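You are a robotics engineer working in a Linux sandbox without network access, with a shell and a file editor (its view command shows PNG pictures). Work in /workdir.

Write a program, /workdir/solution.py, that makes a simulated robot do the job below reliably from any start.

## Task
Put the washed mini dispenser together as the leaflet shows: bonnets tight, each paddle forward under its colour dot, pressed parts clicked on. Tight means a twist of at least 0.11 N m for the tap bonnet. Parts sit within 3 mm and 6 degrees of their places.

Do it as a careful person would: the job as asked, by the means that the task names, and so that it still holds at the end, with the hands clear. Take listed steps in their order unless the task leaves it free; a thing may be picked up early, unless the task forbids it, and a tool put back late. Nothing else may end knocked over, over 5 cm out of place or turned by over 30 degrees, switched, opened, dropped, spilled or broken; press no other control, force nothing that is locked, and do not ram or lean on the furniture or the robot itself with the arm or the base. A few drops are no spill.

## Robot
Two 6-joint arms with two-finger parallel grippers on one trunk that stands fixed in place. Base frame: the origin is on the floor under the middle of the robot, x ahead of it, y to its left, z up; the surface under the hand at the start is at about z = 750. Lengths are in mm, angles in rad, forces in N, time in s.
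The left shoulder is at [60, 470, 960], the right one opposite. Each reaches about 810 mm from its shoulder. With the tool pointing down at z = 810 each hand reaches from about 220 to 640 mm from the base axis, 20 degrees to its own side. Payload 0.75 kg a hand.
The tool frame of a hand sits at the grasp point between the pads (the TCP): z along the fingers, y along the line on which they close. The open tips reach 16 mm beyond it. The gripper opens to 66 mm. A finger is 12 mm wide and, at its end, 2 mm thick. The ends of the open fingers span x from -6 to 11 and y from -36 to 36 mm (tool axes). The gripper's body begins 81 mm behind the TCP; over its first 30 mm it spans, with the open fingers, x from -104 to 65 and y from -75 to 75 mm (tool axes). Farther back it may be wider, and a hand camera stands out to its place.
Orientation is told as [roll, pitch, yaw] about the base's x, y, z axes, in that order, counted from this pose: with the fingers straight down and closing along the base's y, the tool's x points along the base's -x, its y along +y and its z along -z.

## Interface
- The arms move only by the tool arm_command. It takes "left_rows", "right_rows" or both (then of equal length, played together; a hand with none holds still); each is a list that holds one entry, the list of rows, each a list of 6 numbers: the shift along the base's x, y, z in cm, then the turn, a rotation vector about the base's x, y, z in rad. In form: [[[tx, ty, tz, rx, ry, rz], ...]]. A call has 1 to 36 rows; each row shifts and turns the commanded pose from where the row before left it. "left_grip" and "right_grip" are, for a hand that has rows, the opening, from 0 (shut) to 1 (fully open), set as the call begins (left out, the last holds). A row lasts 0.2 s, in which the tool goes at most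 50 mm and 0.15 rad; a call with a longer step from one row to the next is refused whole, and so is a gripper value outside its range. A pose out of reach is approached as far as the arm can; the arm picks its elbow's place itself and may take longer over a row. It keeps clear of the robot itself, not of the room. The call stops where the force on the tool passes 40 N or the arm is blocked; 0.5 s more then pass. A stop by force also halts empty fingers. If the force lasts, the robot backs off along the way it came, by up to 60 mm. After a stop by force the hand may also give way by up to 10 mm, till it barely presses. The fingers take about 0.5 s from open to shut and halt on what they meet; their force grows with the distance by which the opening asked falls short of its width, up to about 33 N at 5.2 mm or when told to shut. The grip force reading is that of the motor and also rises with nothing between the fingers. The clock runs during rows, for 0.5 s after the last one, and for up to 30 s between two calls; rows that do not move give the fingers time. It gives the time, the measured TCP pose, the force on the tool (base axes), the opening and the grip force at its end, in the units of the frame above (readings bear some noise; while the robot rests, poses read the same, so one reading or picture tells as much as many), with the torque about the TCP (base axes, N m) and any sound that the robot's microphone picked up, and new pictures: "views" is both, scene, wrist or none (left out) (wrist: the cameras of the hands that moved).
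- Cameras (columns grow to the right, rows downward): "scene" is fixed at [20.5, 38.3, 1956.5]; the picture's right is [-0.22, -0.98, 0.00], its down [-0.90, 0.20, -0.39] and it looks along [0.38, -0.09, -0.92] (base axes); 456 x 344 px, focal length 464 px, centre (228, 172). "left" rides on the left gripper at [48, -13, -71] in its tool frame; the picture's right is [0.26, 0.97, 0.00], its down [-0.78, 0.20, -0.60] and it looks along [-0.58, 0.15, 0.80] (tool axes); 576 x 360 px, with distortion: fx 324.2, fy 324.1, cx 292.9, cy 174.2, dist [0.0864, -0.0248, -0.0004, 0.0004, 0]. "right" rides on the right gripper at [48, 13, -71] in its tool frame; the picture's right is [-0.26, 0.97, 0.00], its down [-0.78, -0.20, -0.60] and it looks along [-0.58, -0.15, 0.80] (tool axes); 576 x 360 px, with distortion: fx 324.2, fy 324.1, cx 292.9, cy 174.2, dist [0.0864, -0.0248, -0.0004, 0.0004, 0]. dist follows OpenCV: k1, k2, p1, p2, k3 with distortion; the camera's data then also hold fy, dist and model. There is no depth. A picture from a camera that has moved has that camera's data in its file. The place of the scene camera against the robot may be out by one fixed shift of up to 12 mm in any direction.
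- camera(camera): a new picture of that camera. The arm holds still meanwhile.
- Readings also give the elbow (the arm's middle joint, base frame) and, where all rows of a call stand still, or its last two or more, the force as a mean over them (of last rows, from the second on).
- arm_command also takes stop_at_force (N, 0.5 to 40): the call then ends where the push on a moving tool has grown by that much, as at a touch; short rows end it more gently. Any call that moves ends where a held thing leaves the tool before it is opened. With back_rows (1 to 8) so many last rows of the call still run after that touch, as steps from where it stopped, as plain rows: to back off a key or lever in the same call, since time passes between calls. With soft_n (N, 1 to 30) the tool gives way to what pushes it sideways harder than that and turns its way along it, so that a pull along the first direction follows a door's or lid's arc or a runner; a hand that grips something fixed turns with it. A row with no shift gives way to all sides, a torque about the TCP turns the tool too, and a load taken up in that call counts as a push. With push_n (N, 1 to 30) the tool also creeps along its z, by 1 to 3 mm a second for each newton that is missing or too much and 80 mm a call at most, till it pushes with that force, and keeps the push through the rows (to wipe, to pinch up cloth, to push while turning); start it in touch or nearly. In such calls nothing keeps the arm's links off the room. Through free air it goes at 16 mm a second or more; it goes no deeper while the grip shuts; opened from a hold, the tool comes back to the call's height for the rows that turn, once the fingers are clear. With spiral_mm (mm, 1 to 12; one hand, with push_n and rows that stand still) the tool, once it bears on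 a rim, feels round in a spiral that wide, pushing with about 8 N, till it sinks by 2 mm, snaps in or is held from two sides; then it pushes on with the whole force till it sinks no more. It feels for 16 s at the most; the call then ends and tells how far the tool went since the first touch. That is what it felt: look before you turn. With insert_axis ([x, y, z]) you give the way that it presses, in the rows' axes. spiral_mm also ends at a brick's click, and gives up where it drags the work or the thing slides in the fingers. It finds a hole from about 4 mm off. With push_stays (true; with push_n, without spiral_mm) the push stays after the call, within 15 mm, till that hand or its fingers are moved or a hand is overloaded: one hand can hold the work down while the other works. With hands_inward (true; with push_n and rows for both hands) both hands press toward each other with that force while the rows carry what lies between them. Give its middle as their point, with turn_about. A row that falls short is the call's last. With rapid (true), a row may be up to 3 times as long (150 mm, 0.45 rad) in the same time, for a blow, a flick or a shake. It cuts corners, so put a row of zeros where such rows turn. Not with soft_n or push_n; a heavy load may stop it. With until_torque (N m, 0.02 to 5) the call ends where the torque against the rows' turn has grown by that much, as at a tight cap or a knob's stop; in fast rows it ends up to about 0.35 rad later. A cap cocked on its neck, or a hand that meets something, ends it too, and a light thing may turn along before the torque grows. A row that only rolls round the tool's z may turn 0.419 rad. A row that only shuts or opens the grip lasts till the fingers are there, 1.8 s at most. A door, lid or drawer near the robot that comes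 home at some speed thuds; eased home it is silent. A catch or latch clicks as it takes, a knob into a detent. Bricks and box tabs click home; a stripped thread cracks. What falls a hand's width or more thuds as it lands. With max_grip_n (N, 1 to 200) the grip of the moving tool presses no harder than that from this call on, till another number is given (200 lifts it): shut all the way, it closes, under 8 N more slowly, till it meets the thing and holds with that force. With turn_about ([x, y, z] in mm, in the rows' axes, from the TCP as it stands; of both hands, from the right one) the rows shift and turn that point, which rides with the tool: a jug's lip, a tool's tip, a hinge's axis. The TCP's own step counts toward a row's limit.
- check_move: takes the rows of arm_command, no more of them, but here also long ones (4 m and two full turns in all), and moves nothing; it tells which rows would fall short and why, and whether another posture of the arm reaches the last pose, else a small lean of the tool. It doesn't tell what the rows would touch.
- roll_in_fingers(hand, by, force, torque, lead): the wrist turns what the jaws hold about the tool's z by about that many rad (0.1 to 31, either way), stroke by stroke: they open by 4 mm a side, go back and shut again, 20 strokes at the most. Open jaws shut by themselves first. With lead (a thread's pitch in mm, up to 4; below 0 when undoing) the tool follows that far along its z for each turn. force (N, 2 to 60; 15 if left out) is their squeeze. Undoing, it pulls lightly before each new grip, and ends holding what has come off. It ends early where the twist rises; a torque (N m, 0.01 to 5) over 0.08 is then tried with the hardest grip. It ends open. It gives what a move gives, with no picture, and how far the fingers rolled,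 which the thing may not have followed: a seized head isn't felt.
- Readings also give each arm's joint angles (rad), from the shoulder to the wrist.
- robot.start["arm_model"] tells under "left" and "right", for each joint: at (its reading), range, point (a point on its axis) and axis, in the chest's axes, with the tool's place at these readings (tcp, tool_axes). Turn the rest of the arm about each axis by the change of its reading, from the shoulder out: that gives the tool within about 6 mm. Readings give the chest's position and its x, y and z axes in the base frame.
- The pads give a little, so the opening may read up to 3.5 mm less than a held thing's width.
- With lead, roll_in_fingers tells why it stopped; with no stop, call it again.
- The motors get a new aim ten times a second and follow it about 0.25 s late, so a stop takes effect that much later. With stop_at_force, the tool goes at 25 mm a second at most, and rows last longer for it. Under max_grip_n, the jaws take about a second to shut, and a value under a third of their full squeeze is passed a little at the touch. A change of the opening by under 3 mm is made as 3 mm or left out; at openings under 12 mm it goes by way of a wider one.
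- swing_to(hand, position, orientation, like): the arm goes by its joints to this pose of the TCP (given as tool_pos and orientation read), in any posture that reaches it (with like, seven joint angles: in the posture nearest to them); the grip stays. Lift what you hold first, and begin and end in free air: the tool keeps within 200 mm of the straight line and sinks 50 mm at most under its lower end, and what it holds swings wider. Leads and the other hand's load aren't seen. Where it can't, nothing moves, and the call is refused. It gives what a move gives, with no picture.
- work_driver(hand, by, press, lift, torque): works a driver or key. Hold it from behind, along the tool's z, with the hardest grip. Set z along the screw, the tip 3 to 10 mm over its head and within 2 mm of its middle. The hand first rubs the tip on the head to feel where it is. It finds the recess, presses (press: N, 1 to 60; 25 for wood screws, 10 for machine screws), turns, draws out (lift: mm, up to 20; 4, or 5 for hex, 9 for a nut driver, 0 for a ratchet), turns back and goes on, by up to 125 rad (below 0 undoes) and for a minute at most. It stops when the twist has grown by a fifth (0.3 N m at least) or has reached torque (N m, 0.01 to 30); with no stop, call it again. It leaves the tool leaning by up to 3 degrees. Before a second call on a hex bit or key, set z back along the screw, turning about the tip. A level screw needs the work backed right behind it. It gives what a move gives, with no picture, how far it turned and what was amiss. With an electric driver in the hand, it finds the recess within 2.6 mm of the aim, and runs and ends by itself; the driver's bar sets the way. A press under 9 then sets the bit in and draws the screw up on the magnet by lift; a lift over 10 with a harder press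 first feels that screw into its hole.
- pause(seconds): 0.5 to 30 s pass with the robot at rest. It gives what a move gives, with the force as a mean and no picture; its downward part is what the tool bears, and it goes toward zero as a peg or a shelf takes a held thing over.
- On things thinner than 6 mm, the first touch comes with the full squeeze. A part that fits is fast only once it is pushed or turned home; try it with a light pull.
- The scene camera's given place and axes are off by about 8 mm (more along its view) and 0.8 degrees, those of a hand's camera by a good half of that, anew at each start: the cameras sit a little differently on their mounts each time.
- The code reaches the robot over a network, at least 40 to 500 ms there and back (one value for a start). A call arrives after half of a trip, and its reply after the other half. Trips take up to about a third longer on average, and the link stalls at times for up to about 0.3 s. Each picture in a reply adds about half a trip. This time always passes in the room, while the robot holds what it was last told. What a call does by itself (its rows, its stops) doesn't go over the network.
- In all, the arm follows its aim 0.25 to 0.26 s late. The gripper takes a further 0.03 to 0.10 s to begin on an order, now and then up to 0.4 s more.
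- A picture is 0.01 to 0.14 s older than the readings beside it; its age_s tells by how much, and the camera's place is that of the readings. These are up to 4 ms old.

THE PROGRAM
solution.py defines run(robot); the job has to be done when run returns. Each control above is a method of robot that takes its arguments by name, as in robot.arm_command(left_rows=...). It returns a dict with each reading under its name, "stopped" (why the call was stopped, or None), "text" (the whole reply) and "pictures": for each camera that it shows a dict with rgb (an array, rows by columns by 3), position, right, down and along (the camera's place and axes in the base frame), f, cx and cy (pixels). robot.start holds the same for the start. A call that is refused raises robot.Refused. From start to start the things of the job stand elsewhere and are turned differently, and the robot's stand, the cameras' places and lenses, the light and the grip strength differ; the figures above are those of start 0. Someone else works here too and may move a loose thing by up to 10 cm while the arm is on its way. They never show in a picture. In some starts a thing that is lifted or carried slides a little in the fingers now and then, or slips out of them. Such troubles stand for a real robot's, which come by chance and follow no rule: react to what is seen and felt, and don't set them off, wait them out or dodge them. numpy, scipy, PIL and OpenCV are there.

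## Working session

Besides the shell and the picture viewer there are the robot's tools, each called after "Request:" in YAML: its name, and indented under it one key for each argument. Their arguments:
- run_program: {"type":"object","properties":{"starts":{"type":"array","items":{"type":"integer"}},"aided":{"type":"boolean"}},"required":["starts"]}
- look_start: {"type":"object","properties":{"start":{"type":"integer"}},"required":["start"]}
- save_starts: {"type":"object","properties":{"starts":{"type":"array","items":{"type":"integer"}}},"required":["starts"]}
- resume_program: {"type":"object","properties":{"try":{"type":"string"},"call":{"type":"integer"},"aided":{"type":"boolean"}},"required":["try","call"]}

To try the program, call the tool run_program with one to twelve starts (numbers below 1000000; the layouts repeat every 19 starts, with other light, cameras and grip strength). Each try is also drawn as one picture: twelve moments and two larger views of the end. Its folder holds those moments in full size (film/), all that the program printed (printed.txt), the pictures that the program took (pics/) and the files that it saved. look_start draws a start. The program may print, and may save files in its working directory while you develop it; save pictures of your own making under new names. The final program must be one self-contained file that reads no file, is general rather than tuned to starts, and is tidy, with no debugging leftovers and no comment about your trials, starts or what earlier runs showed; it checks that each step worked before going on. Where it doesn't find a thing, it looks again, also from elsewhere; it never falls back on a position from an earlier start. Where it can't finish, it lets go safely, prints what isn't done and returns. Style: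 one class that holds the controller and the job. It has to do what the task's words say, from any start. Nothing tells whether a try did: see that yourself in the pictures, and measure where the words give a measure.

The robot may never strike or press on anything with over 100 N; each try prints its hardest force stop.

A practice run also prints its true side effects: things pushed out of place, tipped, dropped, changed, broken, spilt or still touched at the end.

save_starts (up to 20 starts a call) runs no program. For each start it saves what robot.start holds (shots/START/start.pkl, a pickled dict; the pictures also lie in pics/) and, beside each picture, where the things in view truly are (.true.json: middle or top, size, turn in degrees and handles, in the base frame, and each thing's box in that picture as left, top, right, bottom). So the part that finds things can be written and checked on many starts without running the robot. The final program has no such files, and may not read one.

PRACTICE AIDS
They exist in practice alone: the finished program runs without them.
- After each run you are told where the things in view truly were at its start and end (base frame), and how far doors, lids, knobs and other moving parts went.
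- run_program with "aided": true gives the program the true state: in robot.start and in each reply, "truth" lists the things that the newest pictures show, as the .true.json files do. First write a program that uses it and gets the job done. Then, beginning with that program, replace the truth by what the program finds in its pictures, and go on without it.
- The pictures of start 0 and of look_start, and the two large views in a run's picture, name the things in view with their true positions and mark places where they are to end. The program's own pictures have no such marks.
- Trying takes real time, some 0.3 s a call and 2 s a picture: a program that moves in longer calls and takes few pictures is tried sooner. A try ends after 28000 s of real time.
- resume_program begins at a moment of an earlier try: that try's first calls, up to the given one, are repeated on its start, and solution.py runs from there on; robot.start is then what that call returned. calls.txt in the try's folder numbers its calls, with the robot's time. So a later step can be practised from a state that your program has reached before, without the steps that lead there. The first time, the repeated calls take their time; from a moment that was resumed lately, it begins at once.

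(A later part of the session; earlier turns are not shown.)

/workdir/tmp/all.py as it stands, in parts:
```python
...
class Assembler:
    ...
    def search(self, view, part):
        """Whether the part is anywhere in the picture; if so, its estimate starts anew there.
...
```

```bash
cd /workdir; cat tmp/dall.txt; grep -h "stroke \|ready\|bonnet \[\|>>" runs/035_start117/dev.txt | sed 's/  */ /g; s/tilt [0-9] z [^>]*//g; s/\.0//g' | cut -c1-260 | head -110
```

```text
1 B-8 |0: l3/25°/1.16 r3/25°/0.87 |1: l4/21°/1.06 r2/25°/0.81 |2: l4/15°/1.03 r4/38°/1.16 |3: l6/15°/1.03 r2/45°/1.11 |4: r6/0°/1.52 |5: r7/0°/1.52 r0/28°/1.75 |6: r6/8°/1.01 |7: r8/0°/1.17 |8: r5/8°/1.03 |9: r8/0°/1.19 |10: r5/8°/1.04 Sr11 |11: r8/0°/1.20 Sr11 |12: r3/8°/0.97 |13: r8/0°/1.15 total 510 4936 49.249651
2 B13 |0: l-2/25°/0.68 |1: l-1/28°/0.75 |2: l2/38°/1.04 |3: l6/0°/1.10 r3/38°/1.01 |4: r6/0°/1.03 |5: r5/0°/1.02 r3/28°/1.23 |6: r4/28°/1.07 |7: r6/8°/1.09 |8: r4/28°/1.09 |9: r6/8°/1.11 |10: r4/28°/1.10 Sl11 |11: r6/8°/1.12 Sr11 |12: r0/8°/0.84 l4/0°/0.94 |13: r3/0°/0.83 total 484 4937 51.429336
4 B-14 |0: l3/25°/1.09 r3/25°/0.92 |1: r-3/34°/1.14 |2: l5/15°/1.11 r4/34°/1.10 |3: l6/15°/1.12 r3/38°/0.99 |4: r6/0°/1.51 |5: r7/0°/1.52 r1/28°/1.73 |6: r6/15°/1.19 |7: r8/0°/1.20 |8: r5/15°/1.21 |9: r8/0°/1.22 |10: r5/15°/1.22 Sr11 |11: r8/0°/1.22 Sr11 |12: r3/8°/0.95 |13: r8/0°/1.18 total 492 4754 42.802956
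5 B-91 |0: l6/15°/1.21 r7/8°/1.01 |1: r6/25°/1.39 |2: l4/8°/1.03 r6/15°/1.10 |3: l5/8°/1.03 r5/25°/1.15 |4: r6/0°/1.88 |5: r6/0°/1.88 r-2/28°/2.06 |6: r7/0°/1.31 |7: r8/0°/1.61 |8: r5/15°/1.62 |9: r6/0°/1.62 |10: r5/0°/1.33 Sr11 |11: r6/0°/1.63 Sr11 |12: r5/0°/1.30 |13: r5/0°/1.60 total 494 4725 50.677405
6 B81 |0: l4/25°/1.55 r3/25°/0.78 |1: l6/0°/1.25 r2/28°/0.84 |2: l6/0°/1.10 r4/38°/1.11 |3: l5/8°/1.17 r3/38°/1.00 |4: r-2/15°/1.25 r2/0°/0.90 |5: r5/8°/0.89 r3/28°/1.21 |6: r4/34°/1.10 |7: r6/15°/1.05 |8: r4/34°/1.11 |9: r6/15°/1.07 |10: r4/34°/1.12 Sr9 |11: r6/15°/1.08 Sr12 |12: r1/8°/0.96 r-4/31°/0.81 |13: r2/8°/0.75 total 576 5739 60.029181
7 B-33 |0: l7/0°/1.18 r5/25°/1.07 |1: l6/0°/1.18 r4/25°/1.03 |2: l0/45°/0.99 |3: l6/0°/1.14 r4/34°/1.15 |4: r6/0°/1.47 |5: r6/0°/1.31 r2/28°/1.65 |6: r5/15°/1.16 |7: r8/0°/1.26 |8: r5/15°/1.18 |9: r6/0°/1.28 |10: r5/15°/1.19 Sr12 |11: r7/0°/1.29 Sr11 |12: r-1/8°/0.77 |13: r5/0°/1.25 total 494 4953 53.686979
8 B75 |0: l6/8°/1.75 r1/25°/0.76 |1: l6/0°/1.65 r2/28°/0.82 |2: l1/45°/1.07 |3: l4/0°/0.97 r3/38°/1.05 |4: r3/0°/0.81 |5: r4/15°/1.17 r3/28°/1.11 |6: r3/38°/1.14 |7: r6/15°/1.05 |8: r3/34°/1.05 |9: r6/15°/1.07 |10: r4/34°/1.06 Sl12 |11: r6/15°/1.08 Sr11 |12: r-2/15°/0.80 l2/15°/0.97 |13: r0/8°/0.73 total 544 5443 48.949855
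9 B-60 |0: l7/0°/1.13 r5/21°/1.16 |1: r-2/31°/1.36 |2: l6/0°/1.09 r5/21°/1.06 |3: l7/0°/1.09 r5/25°/1.08 |4: r6/0°/1.61 |5: r-0/8°/1.34 r2/28°/1.77 |6: r6/0°/0.93 |7: r8/0°/1.42 |8: r5/15°/1.34 |9: r7/0°/1.43 |10: r5/15°/1.34 Sr11 |11: r6/0°/1.44 Sr11 |12: r4/0°/0.91 |13: r6/0°/1.40 total 494 4820 46.756944
10 B5 |0: l1/25°/0.78 |1: l0/28°/0.83 |2: l2/38°/1.11 |3: l6/0°/1.10 r3/38°/1.01 |4: r6/0°/1.20 |5: r6/0°/1.03 r3/28°/1.40 |6: r5/25°/1.13 |7: r7/8°/1.19 |8: r4/25°/1.15 |9: r7/0°/1.00 |10: r4/25°/1.16 Sl11 |11: r6/0°/1.01 Sr11 |12: r1/8°/0.88 l3/8°/1.00 |13: r4/0°/0.96 total 484 4929 44.675584
11 B-65 |0: l7/0°/1.15 r6/15°/1.02 |1: r-3/34°/1.43 |2: l-2/45°/0.74 |3: l6/0°/1.11 r4/31°/1.27 |4: r6/0°/1.63 |5: r-1/8°/1.35 r2/28°/1.78 |6: r6/0°/0.96 |7: r8/0°/1.44 |8: r6/0°/0.98 |9: r5/0°/1.45 |10: r5/15°/1.37 Sr11 |11: r6/0°/1.46 Sr11 |12: r4/0°/0.94 |13: r5/0°/1.43 total 480 4704 47.302920
12 B71 |0: l4/21°/1.67 r3/25°/0.78 |1: l6/0°/1.57 r2/28°/0.83 |2: l0/45°/0.92 |3: l6/0°/1.40 r3/38°/1.01 |4: r4/0°/0.96 |5: r3/8°/0.78 r3/28°/1.24 |6: r4/34°/1.14 |7: r6/15°/1.11 |8: r4/31°/1.08 |9: r6/15°/1.13 |10: r4/31°/1.09 Sl10 |11: r6/15°/1.14 Sr13 |12: r2/8°/0.83 l1/15°/0.78 |13: r2/8°/0.84 total 544 5540 50.918988
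13 B-59 |0: l6/21°/1.14 r5/21°/1.15 |1: r3/28°/1.28 |2: l5/15°/1.19 r5/21°/1.05 |3: l5/8°/0.99 r4/28°/1.10 |4: r6/0°/1.67 |5: r7/0°/1.70 r1/28°/1.85 |6: r7/0°/1.02 |7: r8/0°/1.44 |8: r6/0°/1.04 |9: r7/0°/1.45 |10: r5/0°/1.05 Sr11 |11: r7/0°/1.46 Sr11 |12: r5/0°/1.00 |13: r6/0°/1.42 total 492 4682 45.679818
14 B11 |0: l5/21°/1.34 r-1/31°/0.82 |1: l6/8°/1.09 r-1/31°/0.83 |2: l6/8°/1.09 r3/38°/1.01 |3: l6/8°/1.09 r2/45°/1.07 |4: r6/0°/1.29 |5: r7/0°/1.27 r2/28°/1.52 |6: r5/21°/1.10 |7: r7/8°/1.20 |8: r5/21°/1.12 |9: r7/0°/1.01 |10: r5/21°/1.13 Sr10 |11: r7/0°/1.02 Sr11 |12: r8/0°/1.13 r2/15°/0.81 |13: r6/0°/0.97 total 528 5039 64.485891
15 B-98 |0: l6/15°/1.18 r7/8°/1.06 |1: r6/25°/1.43 |2: l4/15°/1.20 r6/15°/1.15 |3: l5/8°/0.99 r5/21°/1.10 |4: r6/0°/1.90 |5: r6/0°/1.91 r-2/28°/2.08 |6: r7/0°/1.34 |7: r8/0°/1.64 |8: r5/0°/1.36 |9: r8/0°/1.66 |10: r5/15°/1.65 Sr11 |11: r6/0°/1.66 Sr11 |12: r5/0°/1.33 |13: r6/0°/1.63 total 495 4740 65.728833
18 B4 |0: l6/0°/1.04 r0/25°/0.73 |1: l6/0°/1.05 r1/28°/0.80 |2: l-0/45°/0.81 |3: l7/0°/1.05 r3/38°/1.01 |4: r6/0°/1.23 |5: r7/0°/1.34 r3/28°/1.44 |6: r4/25°/1.16 |7: r7/0°/1.00 |8: r5/21°/1.07 |9: r6/0°/1.02 |10: r4/21°/1.08 Sr10 |11: r7/0°/1.03 Sr11 |12: r2/0°/1.31 l2/15°/0.84 |13: r5/0°/0.99 total 515 5184 68.110940
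[392 90s] misfit bonnet [-0.17 -0.26 6.69 0.18 0.27 04] False <[379, 52, 929] yaw 175 > <[466, -3, 870] yaw -94 >
[395 109s] bonnet [-0.55 -0.56 77 0.12 0.18 04]
[397 117s] ready [ 0.51 -0.74 22.74] F [-4.7 7.1 0.8] w 43.4 q3 0.96 lag [-0. 22. -0. 1. 6. -0.] Tz 0 
[398 144s] stroke 0 6 True 80 twist 06 off [ 0.21 -07 19.83] <[379, 52, 929] yaw 95 > <[466, -3, 870] yaw -94 > F [-4.8 8.1 -5.6] w 31.2 q3 0.93 lag [ 0. 1. 3. -2. -2. 10.] Tz 05 
[400 153s] ready [-0.68 -0.19 20.4 ] F [-4.4 6.6 -3.2] w 43.2 q3 0.98 lag [-0. 7. -3. 3. 5. 2.] Tz 02 
[401 169s] stroke 1 5.6 True 80 twist -00 off [-06 -0.36 19.88] <[379, 52, 928] yaw 15 > <[466, -3, 870] yaw -94 > F [-3.6 5.3 0.1] w 32 q3 0.95 lag [ 0. 6. 2. -2. 3. 10.] Tz 0 
[403 179s] ready [-0.7 -0.17 19.4 ] F [-8.7 9.6 -3.1] w 43 q3 0.97 lag [ 4. 18. -2. -2. 5. 2.] Tz 02 
[404 195s] stroke 2 5.1 True 79 twist 05 off [-0.53 19 18.22] <[379, 52, 928] yaw -64 > <[466, -3, 870] yaw -94 > F [-2.7 4.2 -1.1] w 31.6 q3 0.94 lag [ 0. 3. 5. -5. -6. 12.] Tz 05 
[408 208s] ready [-1.74 -1.23 20.9 ] F [-7.4 8. -1.7] w 43.6 q3 0.96 lag [ 7. 20. 0. -0. -2. 2.] Tz 0 
[409 232s] stroke 3 4.7 True 80 twist 06 off [-0.82 0.46 19.41] <[379, 52, 927] yaw -145 > <[466, -3, 870] yaw -94 > F [-4.8 8.7 -3.4] w 31.2 q3 0.94 lag [-2. 3. 4. -4. -4. 8.] Tz 05 
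[411 242s] bonnet [-0.82 -0.9 5.33 02 0.5 0. ]
[414 248s] ready [-0.12 -0.79 20.82] F [ 5.2 -6.6 2.6] w 43.2 q3 0.96 lag [ 0. 9. -2. 3. 6. 0.] Tz -02 
[415 255s] >> stopped in row 10 (left hand): the torque grew by the amount asked; the commanded pose is now the measured one
[415 255s] stroke 4 4.2 False 11 twist -03 off [-0.46 -0.59 20.18] <[379, 52, 927] yaw -156 > <[466, -3, 870] yaw -94 > F [ 2.4 -2.4 4.1] w 32 q3 0.95 lag [0. 0. 0. 0. 0. 0.] Tz -03 
[419 273s] ready [-1.28 -0.75 18.43] F [-1. -0.2 2.4] w 42.6 q3 0.98 lag [-0. 9. 0. 7. -0. -0.] Tz -04 
[420 296s] stroke 5 4.2 True 80 twist 01 off [-0.58 -0.23 17.79] <[379, 52, 927] yaw 124 > <[466, -3, 870] yaw -94 > F [ 2.5 -3.1 0.2] w 31.2 q3 0.96 lag [-1. 8. -2. -2. 5. 8.] Tz 01 
[421 305s] ready [-0.11 -0.76 21.46] F [ 9.1 -15.1 2. ] w 43.2 q3 0.97 lag [ 2. -26. 12. -1. -10. -3.] Tz -05 
[422 324s] stroke 6 3.7 True 80 twist 09 off [-0.75 -0. 20.44] <[379, 52, 926] yaw 44 > <[466, -3, 870] yaw -94 > F [-6.2 7.6 -0.9] w 32.2 q3 0.96 lag [ 1. 13. -12. -3. 10. 8.] Tz 09 
[425 340s] ready [-0.58 0.39 205] F [-3.1 2.3 1.3] w 42.8 q3 0.98 lag [-0. 10. 1. -0. -8. 0.] Tz 01 
[426 347s] >> stopped in row 6 (left hand): the torque grew by the amount asked; the commanded pose is now the measured one
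[426 347s] stroke 7 3.3 False 0 twist -01 off [-0.64 -0.8 205] <[379, 52, 926] yaw 44 > <[466, -3, 870] yaw -94 > F [-5.2 5.2 -1. ] w 31.6 q3 0.98 lag [0. 0. 0. 0. 0. 0.] Tz -01 
[428 356s] bonnet [-0.84 -0.92 4.32 03 0.55 0. ]
[431 368s] ready [-1.41 -0.65 182] F [-1.5 -1.2 4.3] w 42 q3 0.98 lag [ 2. 9. -0. 2. 0. 0.] Tz 0 
[432 388s] stroke 8 3.3 True 80 twist 04 off [-1.34 -0.16 17.18] <[379, 52, 926] yaw -35 > <[466, -3, 870] yaw -94 > F [ 6.5 -9.3 10.5] w 31.6 q3 0.98 lag [ 0. 18. -21. -2. 22. 8.] Tz 04 
[436 421s] ready [-2.16 -1.97 15.52] F [-8.8 6.2 -2.7] w 42.8 q3 0.98 lag [ 8. 9. 0. -0. -0. -2.] Tz -07 
[437 444s] stroke 9 2.8 True 80 twist 07 off [-01 -1.77 16.2 ] <[379, 52, 925] yaw -119 > <[465, -2, 870] yaw -94 > F [-9. 9.1 -2.1] w 31 q3 0.96 lag [-7. 10. -1. 9. 9. 3.] Tz 07 
[441 473s] ready [ 17 -0.82 22.48] F [-6.3 7.2 2.3] w 42.4 q3 0.98 lag [ 1. 28. 0. -5. 7. 0.] Tz 02 
[442 502s] stroke 10 2.4 True 80 twist 08 off [ 0.71 -0.41 21.51] <[379, 53, 925] yaw 154 > <[465, -2, 870] yaw -94 > F [-5.1 3.4 -5.6] w 31.6 q3 0.96 lag [-5. 8. -3. 12. 3. 3.] Tz 08 
[446 527s] ready [ 0.95 -06 22.52] F [-5.8 6.1 5.3] w 42.8 q3 0.97 lag [-0. 29. 0. -5. 0. 0.] Tz 03 
[447 556s] stroke 11 2 True 80 twist 06 off [-0.24 -1.85 21.94] <[378, 52, 924] yaw 71 > <[465, -3, 870] yaw -94 > F [ 2.6 -6.2 3.8] w 32.2 q3 0.96 lag [ 1. 11. -7. 7. 12. 3.] Tz 06 
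[449 569s] bonnet [-09 -0.16 1.6 -0.16 0.25 0. ]
[451 584s] ready [-0.51 -0.37 18.1 ] F [-12.2 12.8 3.2] w 42.6 q3 0.99 lag [ 0. 20. 1. 1. 1. 0.] Tz -04 
[452 603s] stroke 12 1.5 True 80 twist 03 off [-0.25 0.21 13.47] <[378, 52, 924] yaw -8 > <[465, -3, 870] yaw -94 > F [ 0.8 -2.7 4. ] w 31.8 q3 0.97 lag [ 2. 3. -6. -9. 10. 11.] Tz 03 
[456 628s] ready [-3.28 -2.48 12.93] F [-4.9 -0.3 5.7] w 42 q3 0.99 lag [10. 9. -0. 0. 0. 0.] Tz -09 
[457 646s] stroke 13 1.1 True 79 twist 06 off [-0.54 1.19 12.45] <[379, 53, 924] yaw -89 > <[465, -2, 870] yaw -95 > F [-2.4 4. 5.6] w 31.2 q3 0.97 lag [ -3. 10. -4. -14. 3. 12.] Tz 06 
[461 669s] ready [-2.96 -2.84 13.43] F [-3.5 -0.4 6.6] w 42.2 q3 0.98 lag [10. 9. 0. -0. 0. -0.] Tz -05 
[462 685s] stroke 14 0.6 True 78 twist 0.19 off [-0.51 1.4 13.5 ] <[379, 53, 923] yaw -176 > <[465, -2, 870] yaw -95 > F [-5. 8.5 0.9] w 31.2 q3 0.97 lag [ -5. 15. -11. -10. 7. 26.] Tz 0.19 
[466 712s] ready [-1.67 -1.74 14.52] F [-11.6 11. -1.1] w 42.6 q3 0.99 lag [ 7. 9. 0. -0. 0. 0.] Tz 01 
[467 734s] stroke 15 0.2 True 79 twist 0.12 off [-4.47 0.31 12.44] <[378, 48, 923] yaw 176 > <[465, -6, 870] yaw -94 > F [-2.2 1.6 5.9] w 31.2 q3 0.99 lag [ 2. 12. -13. -2. 1. 19.] Tz 0.12 
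[469 748s] bonnet [-0.19 -06 0.39 09 -0.37 0. ]
[471 760s] ready [-0.33 -0.44 159] F [ 2.7 -7.6 6.8] w 42.4 q3 0.98 lag [1. 9. 0. 1. 2. 2.] Tz -06 
[472 776s] >> stopped in row 26 (left hand): the torque grew by the amount asked; the commanded pose is now the measured one
[472 776s] stroke 16 -0.2 False 63 twist -09 off [10.78 2.45 13.31] <[377, 56, 923] yaw 173 > <[462, -1, 870] yaw -96 > F [ 2.7 -1.3 2.9] w 28.8 q3 0.97 lag [0. 0. 0. 0. 0. 0.] Tz -09 
[476 804s] ready [-4.43 -4.67 158] F [-3.8 -1.6 3.2] w 42.6 q3 0.99 lag [15. 9. 0. 0. 6. -2.] Tz -0.11 
[477 815s] >> stopped in row 9 (left hand): the torque grew by the amount asked; the commanded pose is now the measured one
[477 815s] stroke 17 -0.6 False 13 twist -0.11 off [-12.74 -31 14.57] <[376, 51, 923] yaw 175 > <[462, -4, 870] yaw -95 > F [-4.8 6. -0.7] w 28.8 q3 0.98 lag [0. 0. 0. 0. 0. 0.] Tz -0.1 
[479 825s] bonnet [-03 -05 0.13 -0.29 0.23 0. ]
[481 833s] misfit bonnet [-03 -05 0.13 -0.29 0.23 0. ] True <[376, 51, 923] yaw 175 > <[462, -4, 870] yaw -95 >
[506 934s] misfit bonnet [-0.61 -0.23 6.67 04 -0.27 0.14] False <[368, -45, 929] yaw 150 > <[462, -4, 870] yaw -95 >
[508 941s] bonnet [-0.67 -0.4 6.84 03 -01 0.14]
[509 946s] ready [-0.67 0.64 23.46] F [-1.5 -0.8 1.9] w 42 q3 0.95 lag [ 0. 22. 2. -2. -2. 0.] Tz 0 
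[510 973s] stroke 0 6 True 80 twist 07 off [-0.14 0.17 21.89] <[368, -45, 929] yaw 70 > <[462, -5, 870] yaw -95 > F [ -0.6 0.1 -10.3] w 31.8 q3 0.99 lag [ 1. -11. -0. -0. 8. 11.] Tz 07 
[512 985s] ready [ 0.34 0.92 22.85] F [-1. -1.8 1.9] w 42.8 q3 0.96 lag [-1. 22. 1. 3. 1. 1.] Tz 0 
[513 1008s] stroke 1 5.6 True 80 twist 06 off [ 0.1 -0.25 21.74] <[368, -45, 928] yaw -8 > <[462, -5, 870] yaw -95 > F [ 9.6 14.5 2.8] w 32 q3 0.99 lag [ 1. -14. 6. -1. -3. 10.] Tz 06 
[515 1020s] ready [-0.85 0.19 19.68] F [ -9.7 -12.7 -2.9] w 43 q3 0.96 lag [-2. 18. -1. 3. -0. 3.] Tz 0 
[516 1048s] stroke 2 5.1 True 80 twist 04 off [-1.24 -0.81 19.25] <[367, -46, 928] yaw -88 > <[461, -5, 870] yaw -94 > F [-1.5 -2.8 -8.5] w 31.2 q3 0.99 lag [ 1. -11. 3. -2. -0. 7.] Tz 04 
[518 1059s] ready [-0.31 -0.14 19.67] F [ -8.1 -11.9 -3.4] w 43.2 q3 0.95 lag [-0. 19. -2. 1. -1. -0.] Tz -03 
[519 1082s] stroke 3 4.7 True 80 twist 0.12 off [ 04 -1.55 19.61] <[367, -46, 927] yaw -167 > <[461, -5, 870] yaw -94 > F [3.9 5.5 0.2] w 31.8 q3 0.98 lag [ 1. -12. 6. 2. -3. 11.] Tz 0.12 
[521 1094s] bonnet [-0.11 -07 4.51 0. -05 -0. ]
[522 1097s] ready [-0.55 -08 20.34] F [-4.6 -6.7 -0.4] w 42.8 q3 0.96 lag [-1. 21. -1. 1. 1. 2.] Tz 01 
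[523 1118s] stroke 4 4.2 True 80 twist -01 off [-1.4 1.49 19.71] <[367, -46, 927] yaw 114 > <[461, -5, 870] yaw -94 > F [11.8 16.3 1.2] w 31.6 q3 0.99 lag [ -3. -16. 11. -0. 1. 7.] Tz -01 
[525 1128s] ready [-0.75 -0.51 19.23] F [ -8.3 -11.1 -1.7] w 42.6 q3 0.97 lag [-0. 19. -1. -1. -1. 2.] Tz -03 
[526 1147s] stroke 5 3.8 True 80 twist 04 off [-0.8 0.47 18.52] <[367, -46, 926] yaw 33 > <[461, -5, 870] yaw -94 > F [ 7. 11.3 -3.1] w 31.2 q3 10 lag [ -2. -16. 10. 2. 1. 6.] Tz 04 
[528 1158s] ready [-0.46 0.15 20.63] F [-3.9 -6.3 0.4] w 43.2 q3 0.97 lag [-2. 23. -1. 3. -0. 2.] Tz 03 
[529 1173s] stroke 6 3.3 True 80 twist 07 off [-0.7 0.39 18.19] <[367, -46, 926] yaw -46 > <[461, -5, 870] yaw -94 > F [ 6.8 11.1 -2.1] w 31.8 q3 10 lag [ -2. -21. 13. 3. -5. 4.] Tz 07 
[531 1183s] ready [ 0.44 0.78 19.63] F [ -7.8 -10.7 -2.7] w 42.8 q3 0.97 lag [-0. 21. 2. -1. 0. 2.] Tz 01 
[532 1205s] stroke 7 2.9 True 80 twist 03 off [ 0.1 -0.12 18.57] <[367, -46, 926] yaw -125 > <[461, -5, 870] yaw -94 > F [-2. -4. -9.9] w 31.6 q3 10 lag [ -1. -15. 7. 3. -4. 8.] Tz 03 
[534 1215s] bonnet [-0.1 -07 2.8 -04 -01 0. ]
[535 1217s] ready [ 0.27 0.6 20.36] F [-5. -6.9 0.5] w 42.4 q3 0.97 lag [-0. 23. 1. -2. 2. 2.] Tz -03 
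[536 1235s] stroke 8 2.5 True 80 twist 03 off [ 0.12 0.11 19.58] <[367, -46, 925] yaw 154 > <[461, -5, 870] yaw -94 > F [ 5.7 8.2 -2.5] w 31.6 q3 0.99 lag [ -1. -20. 16. 3. -11. 2.] Tz 03 
[539 1246s] ready [ 0.14 -0.7 19.1 ] F [-1.3 -2.9 -0.7] w 42.4 q3 0.96 lag [ 0. 10. 1. 1. -7. -2.] Tz 01 
[540 1253s] >> stopped in row 9 (right hand): the torque grew by the amount asked; the commanded pose is now the measured one
[540 1253s] stroke 9 2 False 11 twist -02 off [ 1.27 08 18.47] <[367, -46, 925] yaw 143 > <[461, -5, 870] yaw -94 > F [-1. -1.9 -0.1] w 31.8 q3 0.96 lag [0. 0. 0. 0. 0. 0.] Tz -02 
[542 1258s] ready [-0.33 -0.12 16.56] F [-6.2 -8.2 -2.1] w 42.8 q3 0.98 lag [-2. 9. -1. -2. 1. 1.] Tz 0 
[543 1275s] stroke 10 2 True 80 twist 03 off [-0.12 0.32 169] <[367, -46, 925] yaw 63 > <[461, -5, 870] yaw -94 > F [10.9 15.3 4.2] w 31.2 q3 12 lag [ 1. -11. 2. -3. 8. 7.] Tz 03 
[545 1287s] ready [-0.89 -0.34 15.29] F [ -9.7 -12.3 -2.5] w 43.2 q3 0.98 lag [-0. 19. -2. -3. -0. -0.] Tz -08 
[546 1307s] stroke 11 1.5 True 80 twist 04 off [-1. 0.33 13.76] <[367, -46, 924] yaw -17 > <[461, -5, 870] yaw -94 > F [ 9.5 12.1 -0.8] w 31.8 q3 10 lag [ -1. -17. 9. -0. 1. 4.] Tz 04 
[548 1318s] bonnet [-08 -08 1.25 01 -02 0. ]
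[548 1318s] ready [ 0.13 0.87 18.93] F [-1.2 -2.2 -1.7] w 42.8 q3 0.98 lag [ 1. -1. 6. -2. -2. -4.] Tz -05 
[549 1334s] stroke 12 1.1 True 80 twist 01 off [ 0.54 -0.5 18.99] <[367, -46, 924] yaw -96 > <[461, -5, 870] yaw -94 > F [ 8.6 10.8 2.1] w 31.8 q3 11 lag [ 1. -13. 4. 2. -1. 11.] Tz 01 
[553 1355s] ready [-0.96 -0.16 16.5 ] F [-3.3 -4.2 -2.4] w 42.8 q3 0.97 lag [-0. 9. -1. -4. -1. 2.] Tz -01 
[554 1374s] stroke 13 0.6 True 80 twist 04 off [-0.38 0.42 15.89] <[367, -46, 923] yaw -176 > <[461, -5, 870] yaw -95 > F [12.1 14.9 2. ] w 31.2 q3 10 lag [ 1. -13. 5. -2. 6. 9.] Tz 04 
[555 1385s] ready [ 0.1 -0.45 18.62] F [6.3 9.6 4.9] w 43.2 q3 0.98 lag [ 2. 2. -1. -4. -1. -4.] Tz -0.1 
[556 1400s] >> stopped in row 18 (right hand): the torque grew by the amount asked; the commanded pose is now the measured one
[556 1400s] stroke 14 0.2 False 43 twist -0.20 off [-0.84 0.24 18.43] <[367, -46, 923] yaw 141 > <[461, -5, 870] yaw -94 > F [1.3 2.2 2.3] w 32.2 q3 10 lag [0. 0. 0. 0. 0. 0.] Tz -0.2 
[559 1414s] ready [-0.32 0.56 15.47] F [1.1 4.6 5.6] w 43.2 q3 0.99 lag [-2. 9. -1. -0. -0. 0.] Tz -0.19 
[560 1435s] stroke 15 -0.1 True 77 twist 0.39 off [-5.5 3.75 13.73] <[367, -46, 923] yaw 135 > <[461, -5, 870] yaw -94 > F [ 9.1 16.2 2.9] w 31.6 q3 12 lag [ -8. -14. 3. -9. 6. 42.] Tz 0.39 
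[562 1448s] bonnet [-0.32 0.45 0.47 08 0.12 -0. ]
[565 1460s] ready [-22 08 12.88] F [-3.4 -1.7 3.3] w 42.4 q3 0.99 lag [-2. 9. 0. -4. -7. 0.] Tz -0.19 
[566 1476s] stroke 16 -0.5 True 77 twist 0.26 off [-12.31 8.34 12.69] <[367, -48, 923] yaw 136 > <[460, -6, 870] yaw -94 > F [ 6.5 20.4 3.8] w 26.6 q3 12 lag [-16. -9. -2. -22. 18. 35.] Tz 0.26 
[573 1497s] misfit bonnet [-0.17 0.15 0.24 03 05 -0. ] False <[367, -48, 923] yaw 136 > <[460, -6, 870] yaw -94 >
[575 1503s] bonnet [-0.2 05 0.24 -03 04 -0. ]
[576 1507s] ready [-02 -0.23 188] F [2.6 2.2 3.7] w 43.2 q3 11 lag [ 0. 23. -1. 3. 1. 0.] Tz -01 
[577 1522s] stroke 0 0.2 True 70 twist 0.29 off [-10.52 58 15.89] <[367, -49, 923] yaw 136 > <[460, -7, 870] yaw -94 > F [ 3.2 10.8 -2.8] w 29.6 q3 14 lag [-15. -13. -2. -17. 9. 30.] Tz 0.29 
[581 1546s] ready [-1.26 -0.46 15.75] F [-5.3 -4.8 -1. ] w 42.6 q3 10 lag [ 0. 9. 1. -5. -8. -0.] Tz -08 
[582 1578s] stroke 1 -0.1 True 71 twist 05 off [-11.14 4.93 13.91] <[367, -49, 923] yaw 137 > <[460, -7, 870] yaw -93 > F [ 4.9 14.1 -0.8] w 29.2 q3 12 lag [-15. -18. 9. -16. -1. 7.] Tz 05 
[586 1604s] ready [-1.46 -0.35 15.32] F [5.3 9.1 5.2] w 42.8 q3 0.99 lag [-0. 8. -1. -5. -1. 2.] Tz -09 
[587 1628s] stroke 2 -0.5 True 71 twist 03 off [-10.98 3.24 14.4 ] <[366, -51, 923] yaw 137 > <[459, -8, 870] yaw -93 > F [ 6.4 18.1 1.7] w 29 q3 14 lag [-13. -6. -9. -15. 11. 7.] Tz 03 
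[590 1648s] ready [-0.92 -0.32 18. ] F [1.9 3.5 4.8] w 42.8 q3 11 lag [-1. 25. -2. -2. 0. 0.] Tz -09 
[591 1668s] stroke 3 -0.9 True 70 twist 0.72 off [ 6.19 -6.17 173] <[366, -51, 923] yaw 137 > <[459, -8, 870] yaw -93 > F [11.5 9.5 1.3] w 31.2 q3 14 lag [ 11. -11. 0. 16. 7. 55.] Tz 0.72 
[593 1680s] bonnet [-0.11 0.28 0.68 -02 0.18 0. ]
[593 1680s] ready [-03 0.69 18.14] F [-3. -3.1 -2.2] w 43.2 q3 10 lag [ 3. 6. -6. -5. -5. 4.] Tz -07 
[594 1687s] >> stopped in row 7 (right hand): the torque grew by the amount asked; the commanded pose is now the measured one
[594 1687s] stroke 4 -1.3 False 4 twist -0.22 off [ 0.51 0.38 18.25] <[366, -51, 923] yaw 138 > <[459, -8, 870] yaw -93 > F [1.4 3.4 2.3] w 31.4 q3 10 lag [0. 0. 0. 0. 0. 0.] Tz -0.22 
[598 1700s] ready [-2.7 0.78 145] F [0. 3. 2.] w 43.2 q3 12 lag [-8. 9. -2. 0. -0. 2.] Tz -04 
[599 1714s] stroke 5 -1.3 True 71 twist 04 off [-15.57 5.4 14.3 ] <[366, -54, 923] yaw 138 > <[458, -9, 870] yaw -92 > F [ 2.5 13.3 -1.6] w 24.4 q3 16 lag [-18. -4. -8. -18. 6. 10.] Tz 04 
[606 1733s] misfit bonnet [-04 -09 0.63 -0.17 -0.1 -0. ] False <[366, -54, 923] yaw 139 > <[458, -9, 870] yaw -92 >
[608 1740s] bonnet [-0.16 -0.11 0.55 -06 -07 0. ]
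[609 1746s] ready [ 05 -0.44 18.5 ] F [-3.4 -4.5 -0.2] w 42.8 q3 13 lag [ 3. 23. 1. 0. -2. 0.] Tz 02 
[610 1754s] >> stopped in row 10 (right hand): the torque grew by the amount asked; the commanded pose is now the measured one
```

```bash
cd /workdir; cat > dev/tw.py <<'EOF'
import sys,re,glob,numpy as np
for f in sorted(sum((glob.glob(f'/workdir/runs/{a}*/dev.txt') for a in sys.argv[1:]),[])):
    S=[]
    for l in open(f):
        m=re.search(r'stroke (\d+) (\S+) .*?twist (\S+) off \[(.*?)\] <\[(.*?)\] yaw (\S+).*?<\[(.*?)\] yaw (\S+)',l)
        if m:
            if m[1]=='0': S.append([])
            S[-1].append((float(m[2]),float(m[3]),np.array(m[4].split(),float),float(m[6]),np.array(m[7].split(','),float)))
    for s in S:
        t=np.array([x[1] for x in s if x[0]>0.7]); y=np.array([x[3] for x in s]); d=(-np.diff(y)+30)%360-30
        print(f.split('/')[3][-7:],len(s),'free %.2f %.2f %.2f'%(t.min(),np.median(t),t.max()) if len(t) else '','total',d.sum(),'end',' '.join(f'{x[0]:.1f}:{x[1]:.2f}/{np.hypot(*x[2][:2]):.0f}/{x[2][2]:.0f}/{e:.0f}°' for x,e in zip(s[1:],d) if x[0]<=0.7),'drag',(s[-1][4]-s[0][4])[:2])
EOF
python dev/tw.py 032 034; grep -h "take\|STEP\|misfit .*paddle\|paddle OK\|paddle NO\|>>" runs/035_start117/dev.txt | sed -n '/STEP 12/,$p' | sed 's/  */ /g' | cut -c1-200
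```

```text
tart101 22 free -0.13 -0.03 0.10 total 1081.0 end 0.6:-0.05/0/19/56° 0.3:0.28/0/17/36° -0.0:0.35/1/16/0° drag [0. 0.]
tart101 16 free -0.02 0.04 0.08 total 1077.0 end 0.7:0.06/4/21/81° 0.2:0.47/6/18/37° -0.2:0.55/3/18/0° drag [-2. -6.]
tart107 17 free -0.04 0.02 0.09 total 1096.0 end 0.4:0.24/2/14/71° -0.0:0.35/6/13/7° drag [-2.  2.]
tart107 26 free -0.00 0.04 0.08 total 1089.0 end 0.7:0.03/3/18/79° 0.2:0.31/6/19/58° -0.2:0.05/2/20/-1° -0.4:0.19/1/19/0° -0.8:0.08/1/21/0° -0.9:0.13/4/21/0° -1.4:0.70/10/20/-1° -1.8:0.09/2/20/0° -2.0:0.20/4/20/0° -2.4:0.12/2/20/0° -2.5:0.51/11/22/-1° -3.0:0.11/1/21/0° -3.1:0.19/6/22/0° drag [ -3. -10.]
tart107 2  total 0.0 end 0.4:0.04/2/30/0° drag [-1.  0.]
tart108 16 free 0.02 0.05 0.08 total 1095.0 end 0.7:0.06/1/18/79° 0.2:0.46/5/18/62° -0.2:0.45/4/17/0° drag [-1.  0.]
tart108 16 free -0.01 0.05 0.10 total 1081.0 end 0.7:0.04/3/26/80° 0.2:0.30/7/26/40° -0.2:1.83/13/23/1° drag [0. 1.]
tart108 5  total 0.0 end 0.2:0.24/1/16/0° -0.2:1.10/7/18/0° -0.7:0.22/7/21/0° -1.1:1.05/13/24/0° drag [0. 1.]
tart108 2  total 5.0 end 0.0:1.40/5/20/5° drag [-3.  2.]
tart108 3  total 0.0 end 0.6:0.38/2/18/0° -0.1:0.44/3/18/0° drag [-1.  0.]
tart112 16 free 0.01 0.06 0.10 total 1097.0 end 0.7:0.03/1/19/79° 0.2:0.22/2/17/56° -0.2:0.98/7/17/2° drag [-2.  3.]
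tart112 16 free -0.01 0.03 0.07 total 1092.0 end 0.7:0.04/0/23/81° 0.2:0.32/0/22/61° -0.2:0.41/1/21/0° drag [-1. -3.]
tart114 7 free 0.01 0.04 0.12 total 400.0 end  drag [-2. -1.]
tart114 11 free 0.00 0.05 0.41 total 694.0 end 0.6:0.41/3/17/1° drag [-4. -1.]
tart114 16 free -0.02 0.04 0.09 total 1080.0 end 0.7:-0.03/3/22/82° 0.2:0.69/8/19/37° -0.2:0.65/8/20/1° drag [-1.  0.]
tart115 16 free -0.01 0.04 0.08 total 1093.0 end 0.7:0.03/4/24/81° 0.2:0.56/4/21/53° -0.2:0.58/5/20/0° drag [-3. -4.]
tart115 16 free 0.02 0.05 0.09 total 1092.0 end 0.7:0.10/0/25/80° 0.2:0.53/2/20/55° -0.2:0.23/11/21/0° drag [0. 0.]
tart116 16 free -0.01 0.03 0.09 total 1099.0 end 0.7:0.02/2/18/80° 0.2:0.27/2/18/58° -0.2:1.13/6/18/2° drag [-6.  5.]
tart116 18 free -0.00 0.05 0.08 total 1097.0 end 0.4:0.14/0/18/72° -0.0:1.63/11/20/24° -0.4:0.43/4/19/0° drag [-3.  3.]
tart117 16 free 0.02 0.06 0.08 total 1088.0 end 0.7:0.04/3/19/80° 0.2:0.43/1/19/51° -0.2:-0.01/17/20/-5° drag [  5. -17.]
tart117 3  total -4.0 end 0.5:0.53/3/16/0° 0.1:-0.04/16/17/-4° drag [  6. -12.]
tart117 3 free 0.04 0.13 0.22 total 0.0 end 0.4:0.21/6/16/0° drag [0. 0.]
tart117 16 free 0.01 0.03 0.08 total 1112.0 end 0.7:0.05/1/19/79° 0.2:0.20/1/18/79° -0.2:0.31/0/16/1° drag [ 0. -2.]
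tart120 19 free -0.14 -0.09 0.03 total 1093.0 end 0.7:-0.07/2/14/66° 0.3:0.29/1/16/58° -0.0:0.25/0/13/0° drag [-2. -1.]
tart120 15 free -0.07 0.02 0.15 total 1080.0 end 0.6:0.15/0/22/88° 0.1:0.35/3/19/15° -0.4:0.29/3/18/0° drag [ 0. -1.]
tart122 14 free -0.07 -0.02 0.04 total 1079.0 end 0.7:0.07/2/16/97° 0.1:0.22/1/14/21° -0.4:0.14/1/13/0° drag [-1. -1.]
tart122 15 free -0.09 -0.01 0.11 total 1079.0 end 0.6:0.06/3/16/89° 0.1:0.28/12/16/5° -0.4:0.33/12/15/0° drag [ 0. -1.]
tart126 15 free -0.18 -0.01 0.04 total 1079.0 end 0.7:0.15/2/17/83° 0.2:0.33/3/17/19° drag [-2. -3.]
tart126 15 free -0.07 0.02 0.13 total 1094.0 end 0.7:-0.06/3/18/96° 0.1:0.27/10/16/35° -0.4:0.15/3/14/0° -0.9:0.17/4/14/0° drag [ 0. -1.]
[645 2052s] STEP 12 red paddle
[645 2056s] take right red paddle 2.0 lean 0 here 2.5 there -0.5 q [ 1.17 1.08 0.74 -0.02 1.35 0.61]
[647 2069s] pic 34 right red paddle OK share 0.95 n 118 surprise 1.1 step [-0.08 0. -0.57 0.33 0.44 -0.04]
[654 2088s] pic 35 right red paddle OK share 0.95 n 136 surprise 2.5 step [ 0.06 -0.47 -1.09 1.01 2.45 -1.52]
[661 2124s] pic 36 right red paddle OK share 0.97 n 115 surprise 1.3 step [ 0.62 0.43 -1.13 0.25 0.14 -0.19]
[661 2124s] take left red paddle 3.3 lean 0 here 3.0 there 1.3 q [-0.94 0.7 0.84 0. 1.63 -0.94]
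[664 2141s] pic 37 left red paddle OK share 0.89 n 124 surprise 0.9 step [-0.78 0.08 -0.12 0.06 0.03 -0.11]
[671 2156s] pic 38 left red paddle OK share 0.91 n 149 surprise 1.4 step [ 0.24 -0.95 0.29 -0.17 1.16 0.04]
[673 2168s] pic 39 left red paddle OK share 0.88 n 148 surprise 0.6 step [ 0.09 -0.08 0.03 0.1 0.26 0.06]
[673 2168s] pic 39 left red paddle OK share 0.88 n 148 surprise 0.4 step [ 0.14 -0.09 0.04 0.14 0.43 0.11]
[673 2168s] pic 39 left red paddle OK share 0.88 n 148 surprise 0.3 step [ 0.21 -0.08 0.08 0.05 0.63 0.16]
[676 2177s] pic 40 left red paddle OK share 0.89 n 148 surprise 0.2 step [ 0.03 -0. -0. -0.02 0.07 0.04]
[687 2218s] >> heard: snap
[691 2234s] pic 41 left red paddle OK share 0.87 n 137 surprise 1.4 step [-0.24 0.67 0.5 -0.3 -1.44 0.48]
[691 2234s] pic 41 left red paddle OK share 0.85 n 137 surprise 1.0 step [-0.01 0.79 -1.09 0.95 0.21 0.26]
[691 2234s] pic 41 left red paddle OK share 0.86 n 137 surprise 0.5 step [ 0.06 0.7 -1.46 1.56 0.53 0.25]
[691 2234s] misfit red paddle [-0.29 -0.24 0.02 -0.53 0.76 -1.09] True <[351.0, 38.0, 946.0] yaw -91.0 tilt 0 z [936.0, 956.0]> <[460.0, -11.0, 870.0] yaw -91.0 tilt 0 z [750.0, 989.0]>
[691 2234s] STEP 13 blue paddle
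[691 2234s] take right blue paddle 4.8 lean 0 here 2.2 there 2.6 q [ 0.93 0.61 0.98 -0.02 1.57 0.67]
[694 2247s] pic 42 right blue paddle OK share 0.94 n 115 surprise 1.3 step [-0.39 -0.32 -0.19 -0.13 0.1 -0.57]
[700 2263s] pic 43 right blue paddle OK share 0.98 n 138 surprise 3.9 step [-0.75 -1.79 -0.87 1.22 1.84 -4.3 ]
[700 2263s] pic 43 right blue paddle OK share 0.99 n 140 surprise 3.3 step [-0.79 -1.94 -1.17 1.9 1.82 -4.49]
[700 2263s] pic 43 right blue paddle OK share 0.97 n 140 surprise 1.8 step [-0.79 -1.95 -1.28 1.97 1.82 -4.5 ]
[702 2276s] pic 44 right blue paddle OK share 0.55 n 138 surprise 1.5 step [-0.05 -0.12 0. -0.02 0.22 -0.24]
[702 2276s] pic 44 right blue paddle OK share 0.96 n 139 surprise 2.9 step [ 0.32 -0.73 1.8 -3.44 0.21 2.48]
[702 2276s] pic 44 right blue paddle OK share 0.97 n 139 surprise 1.0 step [ 0.59 -0.71 1.87 -3.59 0.99 2.76]
[705 2287s] pic 45 right blue paddle OK share 0.96 n 138 surprise 0.3 step [-0.05 -0.01 -0.05 0.03 -0.16 -0.02]
[712 2314s] >> heard: snap
[716 2326s] pic 46 right blue paddle OK share 0.95 n 126 surprise 0.8 step [ 0.13 0.19 -0.45 0.08 -0.58 -0.18]
[716 2326s] misfit blue paddle [-0.41 -0.07 0.42 0.07 0.58 0.22] True <[349.0, -58.0, 946.0] yaw -90.0 tilt 0 z [936.0, 956.0]> <[460.0, -11.0, 870.0] yaw -91.0 tilt 0 z [750.0, 989.0]>
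[718 2331s] pic 47 right red paddle OK share 0.95 n 82 surprise 1.5 step [ 0.12 0.08 -0.24 -0.43 0.57 0.43]
[718 2331s] pic 47 right blue paddle OK share 0.97 n 69 surprise 1.6 step [-0.14 -0.45 0.45 -0.7 -0.35 0.05]
[720 2337s] pic 48 right red paddle OK share 0.92 n 62 surprise 1.8 step [-0.24 -0.32 0.55 0.03 -0.06 0.19]
[720 2337s] pic 48 right blue paddle OK share 0.88 n 95 surprise 0.7 step [ 0.11 0.06 -0.19 0.12 -0.01 -0. ]
[720 2337s] misfit red paddle [-0.26 -0.07 -0.01 -0.3 0.03 -0.87] True <[351.0, 38.0, 946.0] yaw -91.0 tilt 0 z [936.0, 956.0]> <[460.0, -11.0, 870.0] yaw -91.0 tilt 0 z [750.0, 989.0]>
[720 2337s] misfit blue paddle [-0.15 -0.02 -0.14 -0.47 0.32 -0.08] True <[349.0, -58.0, 946.0] yaw -90.0 tilt 0 z [936.0, 956.0]> <[460.0, -11.0, 870.0] yaw -91.0 tilt 0 z [750.0, 989.0]>
```

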